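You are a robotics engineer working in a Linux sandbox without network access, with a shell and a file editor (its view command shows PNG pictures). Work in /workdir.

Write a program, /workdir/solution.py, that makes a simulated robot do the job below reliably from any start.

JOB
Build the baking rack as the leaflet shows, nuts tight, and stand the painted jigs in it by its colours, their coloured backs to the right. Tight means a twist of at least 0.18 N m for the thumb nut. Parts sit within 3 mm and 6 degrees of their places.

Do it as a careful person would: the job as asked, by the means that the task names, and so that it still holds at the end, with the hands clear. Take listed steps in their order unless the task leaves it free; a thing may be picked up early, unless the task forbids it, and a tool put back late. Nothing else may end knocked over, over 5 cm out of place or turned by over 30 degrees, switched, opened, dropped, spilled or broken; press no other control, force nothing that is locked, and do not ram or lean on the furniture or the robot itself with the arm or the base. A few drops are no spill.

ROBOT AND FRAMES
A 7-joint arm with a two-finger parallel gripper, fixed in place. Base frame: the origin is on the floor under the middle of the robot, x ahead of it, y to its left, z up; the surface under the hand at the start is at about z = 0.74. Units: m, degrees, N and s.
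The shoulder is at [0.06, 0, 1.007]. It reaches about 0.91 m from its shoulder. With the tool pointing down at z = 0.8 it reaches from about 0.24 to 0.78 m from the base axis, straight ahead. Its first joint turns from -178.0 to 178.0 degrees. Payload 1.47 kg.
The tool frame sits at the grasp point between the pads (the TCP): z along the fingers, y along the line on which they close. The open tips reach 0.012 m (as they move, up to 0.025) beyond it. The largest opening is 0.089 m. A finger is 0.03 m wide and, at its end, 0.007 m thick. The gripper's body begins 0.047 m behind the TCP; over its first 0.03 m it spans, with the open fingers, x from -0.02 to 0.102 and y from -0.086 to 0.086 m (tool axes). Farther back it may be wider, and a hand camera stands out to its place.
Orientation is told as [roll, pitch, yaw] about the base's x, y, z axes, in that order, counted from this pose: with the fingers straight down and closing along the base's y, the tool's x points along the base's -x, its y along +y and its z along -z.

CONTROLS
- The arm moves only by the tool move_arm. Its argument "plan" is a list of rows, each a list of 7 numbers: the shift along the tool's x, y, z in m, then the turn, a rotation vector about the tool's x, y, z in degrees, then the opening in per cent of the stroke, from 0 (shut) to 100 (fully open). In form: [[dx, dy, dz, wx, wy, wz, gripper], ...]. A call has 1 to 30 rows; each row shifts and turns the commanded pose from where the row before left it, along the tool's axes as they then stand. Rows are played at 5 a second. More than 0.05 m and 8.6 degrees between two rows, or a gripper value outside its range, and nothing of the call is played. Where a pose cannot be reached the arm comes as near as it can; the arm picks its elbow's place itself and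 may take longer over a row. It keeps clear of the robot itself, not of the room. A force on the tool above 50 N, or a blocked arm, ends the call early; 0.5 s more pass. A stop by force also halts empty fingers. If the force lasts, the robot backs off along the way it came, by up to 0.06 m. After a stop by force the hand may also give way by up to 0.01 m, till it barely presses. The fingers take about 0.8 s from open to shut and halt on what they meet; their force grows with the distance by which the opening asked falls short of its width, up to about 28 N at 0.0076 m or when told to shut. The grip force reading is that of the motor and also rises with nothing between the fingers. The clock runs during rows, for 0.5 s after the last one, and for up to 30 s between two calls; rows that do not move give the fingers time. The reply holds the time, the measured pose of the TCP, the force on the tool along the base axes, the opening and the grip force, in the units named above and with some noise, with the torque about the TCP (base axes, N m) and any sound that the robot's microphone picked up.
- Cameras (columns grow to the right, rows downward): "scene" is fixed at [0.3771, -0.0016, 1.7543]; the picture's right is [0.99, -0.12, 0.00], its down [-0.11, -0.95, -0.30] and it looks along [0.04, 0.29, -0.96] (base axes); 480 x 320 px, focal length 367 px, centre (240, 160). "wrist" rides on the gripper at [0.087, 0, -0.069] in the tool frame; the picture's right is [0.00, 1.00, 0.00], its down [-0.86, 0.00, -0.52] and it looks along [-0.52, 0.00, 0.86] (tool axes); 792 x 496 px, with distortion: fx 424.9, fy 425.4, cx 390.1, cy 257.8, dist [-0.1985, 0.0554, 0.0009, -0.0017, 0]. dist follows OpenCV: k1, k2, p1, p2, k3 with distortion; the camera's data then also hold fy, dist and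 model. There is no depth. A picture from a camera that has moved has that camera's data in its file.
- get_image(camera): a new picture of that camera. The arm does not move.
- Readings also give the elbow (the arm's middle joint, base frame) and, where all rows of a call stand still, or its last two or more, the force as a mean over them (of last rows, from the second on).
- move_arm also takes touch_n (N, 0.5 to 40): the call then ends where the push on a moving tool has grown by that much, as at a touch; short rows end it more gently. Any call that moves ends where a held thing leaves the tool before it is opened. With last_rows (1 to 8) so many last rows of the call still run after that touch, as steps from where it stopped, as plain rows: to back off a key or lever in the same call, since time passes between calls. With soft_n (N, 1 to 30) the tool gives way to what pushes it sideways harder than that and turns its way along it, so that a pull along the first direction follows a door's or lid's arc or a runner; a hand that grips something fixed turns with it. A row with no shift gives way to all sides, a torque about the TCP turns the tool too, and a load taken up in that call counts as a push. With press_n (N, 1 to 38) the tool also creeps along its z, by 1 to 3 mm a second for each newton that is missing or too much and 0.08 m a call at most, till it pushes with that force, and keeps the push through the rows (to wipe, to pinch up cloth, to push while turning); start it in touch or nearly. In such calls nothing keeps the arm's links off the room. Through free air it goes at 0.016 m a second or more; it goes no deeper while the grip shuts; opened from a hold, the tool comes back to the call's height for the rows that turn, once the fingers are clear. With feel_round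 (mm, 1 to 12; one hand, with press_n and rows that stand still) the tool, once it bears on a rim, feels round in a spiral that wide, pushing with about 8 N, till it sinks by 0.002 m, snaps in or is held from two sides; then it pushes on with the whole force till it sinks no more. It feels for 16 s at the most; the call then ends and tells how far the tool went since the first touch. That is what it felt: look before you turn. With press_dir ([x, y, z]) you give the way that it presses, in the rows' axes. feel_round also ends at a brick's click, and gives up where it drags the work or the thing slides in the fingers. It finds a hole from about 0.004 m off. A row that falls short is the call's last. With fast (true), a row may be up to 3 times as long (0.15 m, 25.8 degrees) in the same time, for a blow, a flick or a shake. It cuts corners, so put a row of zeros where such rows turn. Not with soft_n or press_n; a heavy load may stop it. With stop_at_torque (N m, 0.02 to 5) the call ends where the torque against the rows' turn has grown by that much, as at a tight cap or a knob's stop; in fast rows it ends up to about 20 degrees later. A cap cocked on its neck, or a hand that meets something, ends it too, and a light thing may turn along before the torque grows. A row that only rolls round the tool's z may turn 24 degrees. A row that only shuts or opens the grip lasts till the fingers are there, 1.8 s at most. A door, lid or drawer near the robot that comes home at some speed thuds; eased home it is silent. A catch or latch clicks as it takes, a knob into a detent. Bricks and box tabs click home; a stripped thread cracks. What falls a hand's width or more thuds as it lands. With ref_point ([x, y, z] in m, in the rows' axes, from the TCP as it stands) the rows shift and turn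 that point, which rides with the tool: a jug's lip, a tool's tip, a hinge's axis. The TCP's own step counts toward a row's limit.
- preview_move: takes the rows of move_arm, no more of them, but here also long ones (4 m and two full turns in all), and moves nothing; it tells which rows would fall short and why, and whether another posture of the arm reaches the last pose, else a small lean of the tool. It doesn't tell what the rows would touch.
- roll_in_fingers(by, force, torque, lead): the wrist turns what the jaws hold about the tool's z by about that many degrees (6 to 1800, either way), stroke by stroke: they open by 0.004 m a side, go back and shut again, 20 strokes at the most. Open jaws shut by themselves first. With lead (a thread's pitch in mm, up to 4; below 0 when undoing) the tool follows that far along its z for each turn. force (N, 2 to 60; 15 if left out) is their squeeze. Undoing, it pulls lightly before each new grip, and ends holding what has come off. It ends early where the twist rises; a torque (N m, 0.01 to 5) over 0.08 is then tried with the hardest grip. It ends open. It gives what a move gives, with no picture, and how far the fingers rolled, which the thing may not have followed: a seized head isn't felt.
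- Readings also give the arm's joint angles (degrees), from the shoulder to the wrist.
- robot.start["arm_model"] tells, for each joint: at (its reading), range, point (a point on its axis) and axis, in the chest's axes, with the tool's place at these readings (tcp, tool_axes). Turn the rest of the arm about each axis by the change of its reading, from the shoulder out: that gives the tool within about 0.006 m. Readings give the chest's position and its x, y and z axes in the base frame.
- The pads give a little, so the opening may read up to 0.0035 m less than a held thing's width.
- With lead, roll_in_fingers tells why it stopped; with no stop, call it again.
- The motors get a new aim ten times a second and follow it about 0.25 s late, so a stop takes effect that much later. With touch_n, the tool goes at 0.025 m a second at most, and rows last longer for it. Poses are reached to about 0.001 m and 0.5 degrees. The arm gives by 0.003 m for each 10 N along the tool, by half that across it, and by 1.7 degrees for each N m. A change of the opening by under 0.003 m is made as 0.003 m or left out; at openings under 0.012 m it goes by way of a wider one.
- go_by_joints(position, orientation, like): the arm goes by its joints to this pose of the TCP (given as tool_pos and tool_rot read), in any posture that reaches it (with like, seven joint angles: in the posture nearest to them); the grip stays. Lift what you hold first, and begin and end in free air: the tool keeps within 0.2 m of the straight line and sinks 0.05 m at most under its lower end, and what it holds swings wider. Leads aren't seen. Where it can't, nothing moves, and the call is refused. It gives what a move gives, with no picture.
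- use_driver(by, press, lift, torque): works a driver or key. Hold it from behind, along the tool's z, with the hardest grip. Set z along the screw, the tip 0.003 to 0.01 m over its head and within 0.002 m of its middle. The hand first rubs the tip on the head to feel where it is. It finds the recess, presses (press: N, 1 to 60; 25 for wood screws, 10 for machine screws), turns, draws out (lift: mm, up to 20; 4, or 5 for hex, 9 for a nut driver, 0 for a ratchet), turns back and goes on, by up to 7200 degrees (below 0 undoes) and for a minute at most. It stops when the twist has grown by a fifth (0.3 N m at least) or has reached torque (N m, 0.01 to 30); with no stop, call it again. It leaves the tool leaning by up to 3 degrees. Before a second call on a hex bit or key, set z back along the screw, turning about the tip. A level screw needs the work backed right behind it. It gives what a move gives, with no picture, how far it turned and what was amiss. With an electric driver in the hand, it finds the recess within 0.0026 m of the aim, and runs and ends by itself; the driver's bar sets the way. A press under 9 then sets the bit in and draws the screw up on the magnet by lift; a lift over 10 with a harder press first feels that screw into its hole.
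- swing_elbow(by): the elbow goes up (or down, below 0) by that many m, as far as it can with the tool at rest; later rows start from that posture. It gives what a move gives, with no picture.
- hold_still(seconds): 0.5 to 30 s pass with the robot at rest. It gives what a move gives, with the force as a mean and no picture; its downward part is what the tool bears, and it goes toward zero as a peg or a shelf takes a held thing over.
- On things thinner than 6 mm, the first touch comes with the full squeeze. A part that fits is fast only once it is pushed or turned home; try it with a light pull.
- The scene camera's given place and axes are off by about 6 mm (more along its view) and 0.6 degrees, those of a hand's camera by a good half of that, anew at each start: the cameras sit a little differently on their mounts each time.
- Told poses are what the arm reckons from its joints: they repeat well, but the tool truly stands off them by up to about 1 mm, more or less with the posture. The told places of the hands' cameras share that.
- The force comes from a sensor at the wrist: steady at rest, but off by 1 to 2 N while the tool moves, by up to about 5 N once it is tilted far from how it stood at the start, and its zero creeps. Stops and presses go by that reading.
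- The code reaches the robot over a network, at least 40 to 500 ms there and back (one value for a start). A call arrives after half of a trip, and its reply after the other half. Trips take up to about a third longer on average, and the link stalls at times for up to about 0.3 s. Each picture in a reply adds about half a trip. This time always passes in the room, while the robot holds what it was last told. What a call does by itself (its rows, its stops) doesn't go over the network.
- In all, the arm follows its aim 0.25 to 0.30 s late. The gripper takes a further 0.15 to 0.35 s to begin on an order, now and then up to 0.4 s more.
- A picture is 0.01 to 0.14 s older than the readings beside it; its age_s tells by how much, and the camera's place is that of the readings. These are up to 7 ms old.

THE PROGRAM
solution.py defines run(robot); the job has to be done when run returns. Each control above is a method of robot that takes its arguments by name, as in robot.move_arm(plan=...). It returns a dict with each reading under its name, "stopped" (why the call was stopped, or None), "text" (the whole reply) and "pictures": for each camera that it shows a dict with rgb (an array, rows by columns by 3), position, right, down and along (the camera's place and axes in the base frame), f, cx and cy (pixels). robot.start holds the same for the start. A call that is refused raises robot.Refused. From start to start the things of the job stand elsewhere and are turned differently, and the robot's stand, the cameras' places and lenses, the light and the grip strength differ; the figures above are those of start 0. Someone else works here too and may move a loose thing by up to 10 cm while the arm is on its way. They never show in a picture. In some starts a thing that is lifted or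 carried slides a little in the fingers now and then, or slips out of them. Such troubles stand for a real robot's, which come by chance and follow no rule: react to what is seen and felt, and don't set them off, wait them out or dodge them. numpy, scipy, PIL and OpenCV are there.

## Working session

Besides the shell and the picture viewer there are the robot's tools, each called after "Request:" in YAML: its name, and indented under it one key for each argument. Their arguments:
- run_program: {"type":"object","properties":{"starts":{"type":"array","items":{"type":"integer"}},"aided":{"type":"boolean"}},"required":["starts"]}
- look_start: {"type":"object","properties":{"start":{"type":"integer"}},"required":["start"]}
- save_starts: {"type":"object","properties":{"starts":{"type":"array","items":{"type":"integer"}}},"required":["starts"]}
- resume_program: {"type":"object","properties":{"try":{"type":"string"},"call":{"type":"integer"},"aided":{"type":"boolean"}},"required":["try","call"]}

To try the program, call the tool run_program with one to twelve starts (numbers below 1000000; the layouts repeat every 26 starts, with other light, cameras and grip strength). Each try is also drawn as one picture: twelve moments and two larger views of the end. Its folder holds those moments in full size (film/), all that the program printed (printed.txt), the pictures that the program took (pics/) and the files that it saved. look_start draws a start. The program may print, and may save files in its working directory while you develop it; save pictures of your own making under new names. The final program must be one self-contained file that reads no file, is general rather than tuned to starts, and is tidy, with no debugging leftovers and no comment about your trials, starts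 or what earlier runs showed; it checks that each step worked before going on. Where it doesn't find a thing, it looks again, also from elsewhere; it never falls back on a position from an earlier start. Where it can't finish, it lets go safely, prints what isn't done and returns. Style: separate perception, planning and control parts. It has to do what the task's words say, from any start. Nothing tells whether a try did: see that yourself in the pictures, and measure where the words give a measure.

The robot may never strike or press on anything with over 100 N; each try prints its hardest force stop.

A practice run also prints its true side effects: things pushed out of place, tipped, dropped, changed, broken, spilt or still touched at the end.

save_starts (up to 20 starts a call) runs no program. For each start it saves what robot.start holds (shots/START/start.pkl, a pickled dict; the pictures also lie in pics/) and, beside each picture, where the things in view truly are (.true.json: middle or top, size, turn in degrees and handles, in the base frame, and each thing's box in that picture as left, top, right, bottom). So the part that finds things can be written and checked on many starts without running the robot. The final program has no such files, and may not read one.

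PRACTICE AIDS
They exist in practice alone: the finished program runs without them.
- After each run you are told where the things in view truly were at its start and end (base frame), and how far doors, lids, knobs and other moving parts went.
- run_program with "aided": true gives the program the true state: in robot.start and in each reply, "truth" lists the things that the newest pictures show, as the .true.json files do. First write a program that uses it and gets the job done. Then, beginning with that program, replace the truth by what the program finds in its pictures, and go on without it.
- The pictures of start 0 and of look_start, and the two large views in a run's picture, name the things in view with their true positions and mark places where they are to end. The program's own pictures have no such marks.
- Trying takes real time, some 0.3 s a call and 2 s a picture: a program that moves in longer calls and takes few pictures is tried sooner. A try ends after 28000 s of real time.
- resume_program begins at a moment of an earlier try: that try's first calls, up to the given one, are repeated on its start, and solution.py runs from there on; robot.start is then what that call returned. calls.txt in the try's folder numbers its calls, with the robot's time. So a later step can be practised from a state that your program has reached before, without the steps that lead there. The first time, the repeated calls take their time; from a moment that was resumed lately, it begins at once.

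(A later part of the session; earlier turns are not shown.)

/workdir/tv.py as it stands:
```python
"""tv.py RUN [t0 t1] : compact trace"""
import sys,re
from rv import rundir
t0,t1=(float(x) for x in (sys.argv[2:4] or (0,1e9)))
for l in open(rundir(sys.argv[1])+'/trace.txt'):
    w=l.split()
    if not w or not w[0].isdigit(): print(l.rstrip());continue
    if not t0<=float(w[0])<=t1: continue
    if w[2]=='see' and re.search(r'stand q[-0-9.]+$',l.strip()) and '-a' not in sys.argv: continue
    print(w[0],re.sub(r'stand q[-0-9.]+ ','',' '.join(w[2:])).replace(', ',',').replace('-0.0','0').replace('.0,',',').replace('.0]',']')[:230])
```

```bash
cd /workdir; cat src/00_head.py src/60_arm.py src/65_looking.py src/70_worker.py src/80_job.py
```

```text
"""Builds the baking rack and stands the painted jigs in it.

Perception: a small network labels the pixels of the wrist camera's pictures, and models of the
parts are fitted to the labelled regions.
Planning: grasps, places and routes are enumerated and tried against the arm's reach and the things
that were seen.
Control: guarded moves pick each part up, seat it and check the result.

Lengths are in metres unless they are marked as millimetres; angles are in degrees. A pose is a
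4 x 4 matrix.
"""

import base64
import functools
import itertools
from dataclasses import dataclass, field, replace

import cv2
import numpy as np
from scipy.sparse import csr_matrix
from scipy.sparse.csgraph import dijkstra
from scipy.spatial import KDTree
from scipy.spatial.transform import Rotation

# ======================================================================================
# Control: the arm
# ======================================================================================

class Trouble(Exception):
    """Something did not go as it was planned."""


class NoWay(Trouble):
    """The arm cannot go where it was to go."""


class Stale(Exception):
    """A picture shows that the things near a spot are not where the plan took them to be."""

    def __init__(self, spot):
        super().__init__()
        self.spot = spot


class Arm:
    """Moves the tool to poses in the base frame and keeps the newest readings."""

    def __init__(self, robot):
        self.robot = robot
        self.kinematics = Kinematics(robot.start)
        self.opening = FULL_OPENING               # as it was last asked for
        self.note(robot.start)
        self.aim = self.tool                      # the commanded pose, from which rows go on

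    def note(self, reading):
        self.reading = reading
        self.tool = told_tool_pose(reading)
        self.posture = np.array(reading["joint angles"])
        self.width = reading["width"]
        self.force = np.array(reading["contact_force"])
        self.stopped = reading.get("stopped")

    def call(self, control, **arguments):
        try:
            self.note(getattr(self.robot, control)(**arguments))
        except self.robot.Refused as refusal:
            raise NoWay(f"the robot refused a move ({refusal})") from refusal
        self.aim = self.tool

    def play(self, rows, **options):
        grip = float(np.clip(100 * self.opening / FULL_OPENING, 0, 100))
        for first in range(0, len(rows), 30):
            self.call("move_arm", plan=[[*map(float, row), grip] for row in rows[first:first + 30]],
                      **options)
            if self.stopped:
                break

    def move(self, *targets, step=0.025, **options):
        """Goes straight from target to target, `step` at most in a row."""
        rows, here = [], self.aim
        for target in targets:
            count = int(max(distance(here[:3, 3], target[:3, 3]) / step, turn_between(here, target) / 6)) + 1
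            start = here
            for k in range(count):
                there = blend(start, target, (k + 1) / count)
                change = inverse(here) @ there
                rows.append([*change[:3, 3], *np.degrees(rotvec(change[:3, :3]))])
                here = there
        self.play(rows, **options)
        if not self.stopped and not {"press_n", "soft_n"} & set(options):
            self.aim = here

    def rest(self, count=2, **options):
        self.move(*[self.aim] * count, **options)

    def set_opening(self, opening):
        self.opening = opening
        self.rest(1)

    def swing(self, posture, tool):
        angles = Rotation.from_matrix(tool[:3, :3] @ TOOL_DOWN).as_euler("xyz", degrees=True)
        self.call("go_by_joints", position=tool[:3, 3].tolist(), orientation=angles.tolist(),
                  like=posture.tolist())
        if not self.stopped:
            self.aim = tool
# ======================================================================================
# Control: travelling and looking
# ======================================================================================

class Scout:
    """Takes the hand about above the things, and keeps the scene up to date with its camera."""

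    def __init__(self, robot):
        self.robot, self.arm = robot, Arm(robot)
        self.camera = WristCamera(robot.start)
        self.scene = Scene(self.camera, self.arm.kinematics.shoulder)
        self.held, self.hold = None, None         # the part in the fingers, the tool's pose in its frame

    def picture(self):
        return View(self.camera, self.robot.get_image(camera="wrist")["pictures"]["wrist"])

    def reach(self):
        return Reach(self.arm.kinematics, self.scene.others(self.held), self.scene.table)

    def hand(self):
        width = round(self.arm.width, 3)
        hand = hand_between(width, width)
        return hand.holding(apply(inverse(self.hold), self.held.shape.skin)) if self.held else hand

    def rise(self):
        """Goes straight up to the travel height."""
        lack = self.scene.table + TRAVEL_HEIGHT - self.hand().lowest(self.arm.aim)
        if lack > 2 * MM:
            self.arm.move(shifted(self.arm.aim, lack * Z))

    def swing(self, posture, tool, splits=3):
        """Goes to a posture by the joints: in one go, else in parts, else by rows along the same way."""
        arm = self.arm
        try:
            arm.swing(posture, tool)
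        except NoWay:
            middle = (arm.posture + posture) / 2
            if splits:
                self.swing(middle, arm.kinematics.tool_at(middle), splits - 1)
                self.swing(posture, tool, splits - 1)
            else:
                arm.move(arm.kinematics.tool_at(middle), tool, step=0.015)
        if arm.stopped:
            raise Trouble(f"stopped on the way ({arm.stopped})")

    def travel(self, station, reach):
        arm = self.arm
        way = reach.route(arm.posture, station.posture, self.hand(), 0.03 if self.held else 1)
        if way:
            for posture in way[:-1]:
                self.swing(posture, arm.kinematics.tool_at(posture))
            self.swing(station.posture, station.above)
        if not way or distance(arm.tool[:3, 3], station.above[:3, 3]) > 5 * MM or turn_between(arm.tool, station.above) > 3:
            arm.kinematics.refused.append(station.posture)
            raise NoWay("there is no clear way for the arm")

    def views_of(self, target, count=2, span=0.2, headroom=TRAVEL_HEIGHT, earlier=(), near_side=False):
        """Pictures of the target from sides that differ from each other and from the earlier ones."""
        if self.arm.opening < FULL_OPENING:
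            self.arm.set_opening(FULL_OPENING)
        reach, views = self.reach(), list(earlier)
        blocks = Blocks(thing for thing in self.scene.things if distance(thing.centre, target) > 0.03)
        options = []
        for farther in (0, 0.08, 0.16):
            if len(options) < count:
                options += reach.viewpoints(self.camera.mount, target, span + farther, headroom, blocks)
        if near_side:
            outward = unit((target - self.arm.kinematics.shoulder) * (1, 1, 0))
            options = [(back, station) for back, station in options if back @ outward < 0.2]

        def cost(option):
            back, station = option
            apart = min((angle_between(back, view.eye - target) for view in views), default=90)
            return station.cost + np.abs(station.posture - self.arm.posture).max() / 100 + max(0, 38 - apart) / 6

        while options and len(views) < len(earlier) + count:
            options.sort(key=cost)
            _, station = options.pop(0)
            try:
                self.travel(station, reach)
            except NoWay:
                continue
            views.append(self.picture())
        return views

    def look_at(self, target, count=2, span=0.2, earlier=()):
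        self.scene.update(self.views_of(target, count, span, earlier=earlier))

    def spot(self, across, away):
        """A point on the table, from the stand along its edges: to the right and away from the robot."""
        stand = self.scene.stand.pose
        side = np.sign(stand[:3, 1] @ (stand[:3, 3] - self.arm.kinematics.shoulder))
        return apply(stand, (side * across, side * away, 0))

    def high_views(self, targets):
        return [view for target in targets for view in self.views_of(target, 2, 0.4, 0.29, near_side=True)]

    def find_stand(self):
        """Looks from high up where the scene camera points and, failing that, all round."""
        overview, shoulder = self.robot.start["pictures"]["scene"], self.arm.kinematics.shoulder
        eye, along = np.array(overview["position"]), np.array(overview["along"])
        aim = eye + along * (self.scene.table - eye[2]) / along[2]
        for turn in (0, 30, -30, 65, -65, 100, -100):
            target = shoulder + rot(Z, turn) @ (aim - shoulder)
            views = self.high_views([target])
            calibrate(self.camera, views, [], (30, 20, 12, 6, 3))
            if self.scene.find_stand(views, target, 0.27):
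                return views
        raise Trouble("the stand was not found")

    def first_survey(self):
        views = self.find_stand()
        views += self.high_views([self.spot(-0.15, 0.02), self.spot(0.33, 0.02)])
        self.scene.find_furniture(views)
        views += self.sweep(0.0, 1)
        self.scene.find_furniture(views)
        self.scene.update(views)

    def sweep(self, offset, count):
        """Pictures of the whole work area."""
        across = np.linspace(-0.26, 0.29, 6) + offset
        spots = [(x, -0.15 + offset) for x in across] + [(x, 0.05 + offset) for x in across[::-1]]
        views = []
        for spot in spots:
            last = views[-1:]
            views += self.views_of(self.spot(*spot), count, 0.27, earlier=last)[len(last):]
        return views
# ======================================================================================
# Control: handling the parts
# ======================================================================================

def unmoved(part, planned, leniency):
    """Whether the part is near enough to the pose for which a move was planned."""
    turned = (turn_between(part.pose, planned) / 1.5 if part.shape is JIG
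              else turn_between(part.pose, planned) * 4 if part.shape in BARS
              else angle_between(part.pose[:3, 2], planned[:3, 2]))
    return distance(part.centre, replace(part, pose=planned).centre) < 3 * MM * leniency and turned < 8 * leniency


class Worker(Scout):
    """Carries out single moves. Each one ends with the hand empty and at the travel height."""

    NUT_TORQUE = 0.28         # N m, well over the 0.18 that counts as tight
    THREAD_PITCH = 1.0        # in millimetres
    DRAG_FORCE = 4.5
    STUD_PROBES = [(0, 0), (0, 1.8), (0, -1.8), (1.8, 0), (-1.8, 0), (1.8, 1.8), (-1.8, -1.8)]    # in millimetres
    SLOT_PROBES = [(0, across) for across in (0, 2.2, -2.2, 4.4, -4.4, 6.6, -6.6)]

    def lower(self, tool, force=5.0, slowly=0.006, via=(), step=0.002):
        """Goes to the pose, feeling for a touch and slowly at the end. Tells how far it stopped short."""
        arm = self.arm
        if distance(arm.aim[:3, 3], tool[:3, 3]) > slowly + 2 * MM:
            back = unit((arm.aim, *via)[-1][:3, 3] - tool[:3, 3])
            arm.move(*via, shifted(tool, slowly * back), step=0.015, touch_n=max(force, 6))
        else:
            arm.stopped = None
        if slowly and not arm.stopped:
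            arm.move(tool, step=step, touch_n=force)
        self.check_hold()
        short = distance(arm.tool[:3, 3], tool[:3, 3])
        return short if arm.stopped or short > 2.5 * MM else 0.0

    def check_hold(self):
        if self.held and self.arm.width < 6 * MM:
            raise Trouble(f"the {self.held.name} slipped out of the fingers")

    def approach(self, move):
        """Brings the fingers to just over the part. Gives the tool's pose as the newest pictures have it."""
        arm, scene, part, station = self.arm, self.scene, move.part, move.pick
        planned = part.pose
        if arm.opening < FULL_OPENING:
            arm.set_opening(FULL_OPENING)
        self.travel(station, self.reach())
        self.confirm(move, planned)
        arm.set_opening(station.opening)
        over = shifted(station.tool, 0.025 * way_out(station.tool) + 0.012 * Z)
        if self.lower(over, slowly=0):
            part.failed_picks.append(station.tool)
            raise Trouble(f"something is in the way of the {part.name}")
        self.confirm(move, planned)
        anchor = JIG_HEAD if part.shape is JIG else inverse(planned)[:3] @ station.tool @ (0, 0, 0.015, 1)
        shift = apply(part.pose, anchor) - apply(planned, anchor)
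        turn = rotvec(part.pose[:3, :3] @ planned[:3, :3].T)[2] * (abs(planned[2, 2]) < 0.9 or part.shape in BARS)
        swivel = pose(p=apply(planned, anchor)) @ pose(rot(Z, np.degrees(turn))) @ pose(p=-apply(planned, anchor))
        return shifted(swivel @ station.tool, shift * (1, 1, 0) + max(shift[2], 0) * Z)

    def confirm(self, move, planned):
        """Takes a picture and raises Stale if the plan no longer fits what it shows."""
        part, scene = move.part, self.scene
        changed = scene.update([self.picture()])
        hand = hand_between(move.grasp.width if move.grasp else 0, move.pick.opening)
        crowded = changed and not Terrain(scene.others(part), scene.table, scene.robot).clears(
            move.pick.tool[None], hand, -MM)[0]
        if (part not in scene.things or not unmoved(part, planned, 1 + part.doubts / 2)
                or (crowded and part.doubts < 4) or (part.quality < 0.15 and part.doubts < 2 and not part.built_in)):
            part.doubts += 1
            raise Stale(planned[:3, 3])

    def grip(self, move):
        arm, part = self.arm, move.part
        tool = self.approach(move)
        if self.lower(tool, 4, via=[shifted(tool, 0.025 * way_out(tool))]) > 3.5 * MM:
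            part.failed_picks.append(tool)
            raise Trouble(f"the fingers met something beside the {part.name}")
        arm.set_opening(0)
        if abs(arm.width - move.grasp.width) > (5 if part.shape is JIG else 3.5) * MM:
            part.failed_picks.append(tool)
            if arm.width < 6 * MM and len(part.failed_picks) > 1:
                self.scene.things.remove(part)
            arm.set_opening(move.pick.opening)
            raise Trouble(f"the fingers missed the {part.name}")
        part.doubts, part.failed_picks = 0, part.failed_picks[-1:]
        off = (inverse(tool) @ arm.tool)[:3, 3] * (1, 0, 1)
        return move.grasp.carried @ pose(p=off)

    def let_go(self, opening):
        arm = self.arm
        arm.set_opening(opening)
        if self.held:
            self.held.pose, self.held.views = arm.tool @ inverse(self.hold), []
        self.held = None
        arm.move(shifted(arm.aim, 0.03 * way_out(arm.aim)), step=0.008)
        self.rise()

    def carry_out(self, move):
        if isinstance(move, Transfer):
            self.transfer(move)
        elif isinstance(move, Tightening):
            self.grip(move)
            self.tighten(move.part, move.goal.pose)
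            self.let_go(self.arm.opening)
            self.look_at(move.part.centre, span=0.17)
        elif isinstance(move, Roll):
            self.roll(move)
        elif move.grasp:
            self.pull(move)
        else:
            self.drag(move)

    # ---- sliding

    def drag(self, move):
        arm, part = self.arm, move.part
        tool = self.approach(move)
        arm.rest(3)
        press = {"press_n": max(1.0, self.DRAG_FORCE + arm.force[2]), "press_dir": (-arm.tool[2, :3]).tolist()}
        part.handled += 0.25
        if not self.lower(shifted(tool, -6 * MM * Z), 2, 0.014) or arm.tool[2, 3] > tool[2, 3] + 7 * MM:
            part.failed_picks.append(tool)
            raise Trouble(f"the fingers did not come to bear on the {part.name}")
        arm.rest(4, **press)
        before, shift = part.centre, move.end[:3, 3] - move.pick.tool[:3, 3]
        arm.move(shifted(arm.aim, shift), step=0.004, **press)
        part.pose, part.views = shifted(part.pose, (arm.tool[:3, 3] - tool[:3, 3]) * (1, 1, 0)), []
        self.rise()
        self.look_at(part.centre)
        if distance(part.centre, before) < 0.4 * np.linalg.norm(shift):
            part.failed_picks.append(tool)

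    def pull(self, move):
        arm, stand = self.arm, self.scene.stand
        stand.handled += 1
        self.grip(move)
        start = arm.tool
        arm.move(move.end, step=0.003, touch_n=20)
        self.scene.move_large(stand, level(arm.tool @ inverse(start) @ stand.pose, stand.pose[2, 3]))
        self.let_go(move.pick.opening)
        self.look_at(stand.centre, span=0.3)

    def roll(self, move):
        arm, bar = self.arm, move.part
        self.grip(move)
        correction = arm.tool @ inverse(move.way[0])
        arm.move(*[correction @ tool for tool in move.way[1:]], touch_n=15)
        self.lower(shifted(arm.aim, -Roll.LIFT * Z), 3, Roll.LIFT)
        arm.set_opening(move.pick.opening)
        arm.move(arm.aim @ pose(p=-0.03 * Z), step=0.008)
        self.rise()
        self.scene.things.remove(bar)
        self.look_at(bar.centre, 3, 0.27)

    # ---- carrying

    def transfer(self, move):
        arm, part = self.arm, move.part
        self.hold = self.grip(move)
        self.held = part
        part.handled += 1
        arm.move(shifted(arm.aim, 0.03 * Z), step=0.005, touch_n=12)
        self.check_hold()
        if arm.stopped:
            part.failed_picks.append(move.pick.tool)
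            self.let_go(move.pick.opening)
            raise Trouble(f"the {part.name} is caught on something")
        part.idle_runs = 0
        self.rise()
        self.look_at_held()
        if not self.deliver(move.grasp.width, [move.goal], move.choices):
            print(f"the {part.name} would not go into its place")
            self.recover()
            raise Stale(move.goal.pose[:3, 3])
        self.look_at(part.centre, span=0.17)

    def look_at_held(self):
        self.check_hold()
        view = self.picture()
        self.hold, self.held.quality = find_hold(view, self.held.shape, self.hold)
        self.held.pose = view.tool @ inverse(self.hold)
        self.scene.update([view], self.held)

    def deliver(self, width, *choices):
        """Takes the held part to the best goal that the first workable choice offers and leaves it.
        Tells whether that worked."""
        part, refusals = self.held, 0
        for _ in range(4):
            planner = Planner(self.arm.kinematics, part, self.scene.others(part), self.scene.table)
            grasp = Grasp(self.hold, width)
            placings = (planner.placing(grasp, goals) for goals in choices)
            goal, station = next(filter(None, placings), (None, None))
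            if goal is None or refusals > (0 if part.shape is JIG and goal.base else 2):
                break
            try:
                self.travel(station, planner.reach)
            except NoWay:
                continue
            self.check_hold()
            if not self.lower(shifted(station.tool, (goal.depth + 0.014) * Z), slowly=0):
                self.look_at_held()
                tool = goal.pose @ self.hold
                if distance(tool[:3, 3], station.tool[:3, 3]) < 5 * MM and turn_between(tool, station.tool) < 10:
                    if self.seat(goal, tool):
                        self.leave_at(goal, station.opening)
                        return True
                    refusals += 1
            self.rise()
            self.look_at_held()
        return False

    def leave_at(self, goal, opening):
        part = self.held
        if goal.final and part.shape is NUT:
            self.tighten(part, goal.pose)
        self.let_go(max(opening, self.arm.opening))
        if goal.base:
            part.pose = goal.pose @ goal.settling

    def seat(self, goal, tool):
        """Lowers the held part to its goal. Tells whether it may be let go."""
        if goal.base is None:
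            return self.lower(shifted(tool, -MM * Z), 3) < 8 * MM
        if self.held.shape is JIG:
            return self.into_slot(goal, tool)
        if self.held.shape is NUT:
            return any(self.probe(goal, tool, spot, THREAD_START - 3 * MM, (THREAD_START + goal.depth) / 2, 2.5)
                       for spot in self.STUD_PROBES)
        return self.onto_studs(goal, tool)

    @staticmethod
    def over(goal, tool, spot, height):
        return shifted(tool, goal.pose[:3, :3] @ (spot[0] * MM, spot[1] * MM, 0) * (1, 1, 0) + height * Z)

    def probe(self, goal, tool, spot, lowest, entered, force):
        """Feels for the way in at a spot beside the aim. Tells whether the part came lower than `entered`."""
        arm, clear = self.arm, self.over(goal, tool, spot, goal.depth + 3 * MM)
        arm.move(shifted(arm.aim, (clear[2, 3] - arm.aim[2, 3]) * Z), clear, step=0.005, touch_n=8)
        self.lower(self.over(goal, tool, spot, lowest), force, goal.depth + 3 * MM, step=0.0012)
        return arm.tool[2, 3] - tool[2, 3] < entered

    def into_slot(self, goal, tool):
        """Feels across a slot for its mouth and, where the hook begins to go in, pushes it home."""
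        spots, sidesteps = list(self.SLOT_PROBES), 2
        while spots:
            spot = spots.pop(0)
            if self.probe(goal, tool, spot, goal.depth - 10 * MM, goal.depth - 2.5 * MM, 3.5):
                if self.lower(self.over(goal, tool, spot, 6 * MM), 7, goal.depth) < 3 * MM:
                    self.lower(self.over(goal, tool, spot, 0), 4, goal.depth)
                    return True
                if spot[0] == 0 and sidesteps:
                    spots, sidesteps = [(3.5, spot[1]), (-3.5, spot[1]), *spots], sidesteps - 1
        return False

    def onto_studs(self, goal, tool):
        """Lowers a spacer or a bar over its studs, and feels round wherever it hangs."""
        arm = self.arm
        down = {"press_n": 5, "press_dir": (-tool[2, :3]).tolist()}
        arm.move(shifted(tool, (goal.depth + 4 * MM) * Z), step=0.005, touch_n=5)
        for height in (goal.depth - 7 * MM, min(goal.depth - 7 * MM, 0.5 * MM)):
            if self.lower(shifted(arm.aim, (tool[2, 3] + height - arm.aim[2, 3]) * Z), 5, 0.012) > 2.5 * MM:
                arm.rest(3, **down)
                if arm.tool[2, 3] - tool[2, 3] > max(height + MM, 3 * MM):
                    arm.rest(3, feel_round=3, **down)
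                self.check_hold()
            if arm.tool[2, 3] - tool[2, 3] > goal.depth - 2 * MM:
                return False
            if arm.tool[2, 3] - tool[2, 3] < 2 * MM:
                break
        return True

    def tighten(self, nut, seat):
        """Runs the nut down its stud until it takes the torque. The hand is round the nut."""
        arm = self.arm
        square = pose(axes_from(-Z, arm.tool[:3, 0]), (*seat[:2, 3], arm.tool[2, 3]))
        if distance(square[:3, 3], arm.tool[:3, 3]) > 2.5 * MM or turn_between(square, arm.tool) > 2.5:
            arm.set_opening((NUT_WIDTH + 9) * MM)
            arm.move(square, step=0.002)
            arm.set_opening(0)
        arm.rest(3, press_n=4)
        self.held = None
        for _ in range(4):
            arm.call("roll_in_fingers", by=1080, force=15, torque=self.NUT_TORQUE, lead=self.THREAD_PITCH)
            arm.opening = arm.width
            if arm.stopped or arm.tool[2, 3] < square[2, 3] - THREAD_START - 2.5 * MM:
                break
        nut.tight = "torque asked for" in (arm.stopped or "")
        nut.pose, nut.views, nut.idle_runs = seat, [], nut.idle_runs + (not nut.tight)

    def recover(self):
        """After a mishap: sets down what the hand holds, clears off and looks at what is where."""
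        arm, scene = self.arm, self.scene
        spot = np.append(arm.tool[:2, 3], scene.table)
        if self.held and arm.width > 6 * MM:
            part = self.held
            self.rise()
            self.held.pose = arm.tool @ inverse(self.hold)
            planner = Planner(arm.kinematics, part, scene.others(part), scene.table)
            if not self.deliver(round(arm.width, 3), table_goals(scene, planner)):
                self.lower(shifted(arm.aim, (scene.table - self.hand().lowest(arm.aim)) * Z), 3)
                self.let_go(arm.width + 9 * MM)
            spot = part.centre
        elif self.held:
            scene.things.remove(self.held)
            self.held = None
        self.rise()
        self.look_at(spot, 3, 0.25)
# ======================================================================================
# The job
# ======================================================================================

class Job:
    MOVES_PER_PLACE = 8
    TIME_LIMIT = 9000         # in seconds

    def __init__(self, robot):
        self.worker = Worker(robot)
        self.scene, self.steps = self.worker.scene, leaflet_steps()
        self.strategy, self.searches = None, 0

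    def do(self):
        self.worker.first_survey()
        self.strategy = Strategy(self.worker.arm.kinematics, self.scene, self.steps)
        for _ in range(3):
            for step in self.steps:
                if not self.complete(step) and step[0].shape is not JIG:
                    return
            if self.check_rack():
                return

    def complete(self, step):
        """Works on one step of the leaflet. Tells whether it is done."""
        patience = 6 + self.MOVES_PER_PLACE * len(self.take_stock(step))
        while (places := self.take_stock(step)) and patience > 0 and self.worker.arm.reading["t"] < self.TIME_LIMIT:
            try:
                patience -= 1 if self.work_toward(places) else 5
            except Stale as stale:
                patience -= 0.5
                self.safely(self.worker.rise)
                self.safely(self.worker.look_at, stale.spot, 2, 0.22)
            except Trouble as trouble:
                patience -= 1
                print(trouble)
                self.safely(self.worker.recover)
        return not places

    def safely(self, action, *arguments):
        try:
            action(*arguments)
        except Trouble as trouble:
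            print(f"while sorting that out: {trouble}")
            self.worker.recover()

    def work_toward(self, places):
        """Makes the next move and tells whether there was one. If not, it looks at the parts anew."""
        if (self.scene.missing() > self.scene.lost
                or all(len(part.failed_picks) > 2 for part in self.strategy.parts_for(places))):
            self.search()
        move = self.strategy.next_move(places)
        if move:
            self.worker.carry_out(move)
            return True
        print("no move was found for: " + ", ".join(place.name for place in places))
        for part in self.strategy.parts_for(places):
            self.worker.look_at(part.centre, 3, 0.17)
        self.search()
        return False

    def search(self):
        """Looks the whole work area over for missing parts, from other points each time."""
        self.searches += 1
        self.scene.update(self.worker.sweep(0.03 * np.sin(2.4 * self.searches), 1))
        self.scene.lost = self.scene.missing()

    def take_stock(self, step):
        """Counts the parts that were seen to sit at places of this step as built in; gives the open places."""
        for place in step:
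            for part in filter(place.takes, self.scene.things):
                if (not place.part and part.views and misfit(part, place, self.scene.stand) < 1
                        and (part.shape is not NUT or part.tight)):
                    place.part, part.built_in = part, True
                    part.pose = seated(part, place, self.scene.stand)
        return [place for place in step if not place.part]

    def check_rack(self):
        """Looks the finished rack over. Tells whether all jigs still stand in their places."""
        rows = [step for step in self.steps if step[0].shape is JIG]
        for place in itertools.chain(*rows):
            if place.part:
                place.part.built_in, place.part = False, None
        self.worker.look_at(self.scene.stand.centre + 0.07 * Z, 4, 0.2)
        return not any([self.take_stock(row) for row in rows])

    def leave(self):
        """Lets go, takes the hand clear and tells what is not done."""
        if self.worker.held:
            self.safely(self.worker.recover)
        self.worker.rise()
        undone = [place.name for step in self.steps for place in step if not place.part]
        print("Not done: " + ", ".join(undone) if undone else "The rack is built and all jigs stand in it.")


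def run(robot):
    job = Job(robot)
    try:
        job.do()
    except Trouble as trouble:
        print(f"Giving up: {trouble}")
    job.leave()
```

```bash
cd /workdir; cat watch.py; cat tpose.py; cat tb.sh
```

```text
_USE[0]=0
def errors(w,views):
    "how far the beliefs are from the truth, for things in view"
    sc=w.scene;out=[];T=[u for u in _TR[0] or [] if any(k in u['name'] for k in('jig','spacer','thumb','slotted','baking stand')) and max(u['size'])<.3]
    for u in T:
        c=[t for t in sc.things if tname(t)==u['name']];t=min(c,key=lambda t:distance(mid(t),u['centre']),default=None)
        if t is w.held and t: continue
        e=None if t is None else mid(t)-u['centre'];key=(u['name'],tuple(np.round(np.array(u['centre'])*200)))
        if e is None or np.linalg.norm(e)>.015: m='LOST'
        else:
            a=angle_between(t.pose[:3,2],Z);da=abs(a-u['tilt']) if t.shape in(JIG,NUT) else 0 if t.shape is FALLEN_BAR else abs(min(a,180-a)-min(u['tilt'],180-u['tilt']))
            m=f"{mmv(e)}/{da:.0f}" if np.linalg.norm(e)>(.003 if t.shape is JIG else .0022) or da>8 else ''
        if m!=_SEEN.get(key,'') and not(m and m!='LOST' and _SEEN.get(key,'') not in('','LOST')): out.append(f"{u['name'].replace('bait fish ','').replace('thumb ','')}@{np.round(apply(inverse(sc.stand.pose),u['centre'])*1e3).astype(int).tolist()}t{u['tilt']:.0f}:{m or 'ok'}")
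        _SEEN[key]=m
    if out: tr('      ERR',*out)
_SEEN={};_up2=Scene.update
def _update2(sc,views,held=None):
    r=_up2(sc,views,held);errors(_W[0],views);return r
Scene.update=_update2
_ap=Worker.approach
def _ap2(w,move):
    r=_ap(w,move);u=truth_of(move.part)
    if u: tr('    aim err',mmv(mid(move.part)-u['centre']),'tilt %.0f/%.0f'%(angle_between(move.part.pose[:3,2],Z),u['tilt']),'yaw %.0f'%((heading(move.part.pose[:3,0])-u['yaw']+90)%180-90) if move.part.shape in(JIG,*BARS) else '','q%.2f'%move.part.quality)
    return r
Worker.approach=_ap2

from scipy.optimize import least_squares
def tpose(u,start,pri):
    "pose of a jig that agrees with truth entry u, near start (pri = weight matrix); gives pose, cost"
    W=np.linalg.cholesky(pri).T
    def f(x):
        T=stepped(start,x);fl=np.hypot(*T[:2,0])
        return np.concatenate([(T[:3,3]-u['centre'])/4e-4,[fl*((heading(T[:3,0])-u['yaw']+180)%360-180)/.5,(angle_between(T[:3,2],Z)-u['tilt'])/.5],W@x])
    r=least_squares(f,np.r_[u['centre']-start[:3,3],1e-3,1e-3,1e-3],x_scale=[1e-3]*3+[.02]*3,max_nfev=25);return stepped(start,r.x),2*r.cost
def jig_options(u,old):
    "poses of a loose jig that agree with the truth"
    Y0=flat_pose(*u['centre'],u['yaw']);S=[shifted(old,u['centre']-old[:3,3])] if old is not None else []
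    if u['tilt']<35: S+=[Y0@pose(rot(Y,-max(u['tilt'],1)))]+([Y0@pose(rot(a,u['tilt'])) for a in(X,-X,Y)] if abs(u['tilt']-7)>2 else [])
    else: S+=[Y0@pose(rot(X,s*u['tilt'])@rot(Z,-s*r)) for s in(1,-1) for r in ((1.5,) if u['centre'][2]<.7465 else (1.5,35,-35))]
    out=[tpose(u,T,trust(.01,4)) for T in S];return [T for T,c in out if c<25]
def held_pose(u,tool,hold):
    opts=[hold]+([on_facet(hold,facet_of(hold)),on_facet(hold,-facet_of(hold))] if by_the_edges(hold) else [])
    opts=opts[1:] or opts;pri=trust((.004,.001,.005),(2,12,2),tool[:3,:3])
    R=[tpose(u,tool@inverse(h)@np.eye(4),pri) for h in opts];return min(((T,c+3*k) for k,(T,c) in enumerate(R)),key=lambda r:r[1])
# tb.sh RUN t0 t1 : brief trace
python tv.py $1 ${2:-0} ${3:-99999} | grep -E "PLAN|!!|result|PRINT|seat False|feel|SEARCH|stop|LAYOUT|END|roll" | grep -v "PRINT.*stopped on" | sed -E 's/ pad\[.*//; s/; the commanded pose is now the measured one//; s/stopped in row [0-9]+: //' | cut -c1-${W:-140}
```

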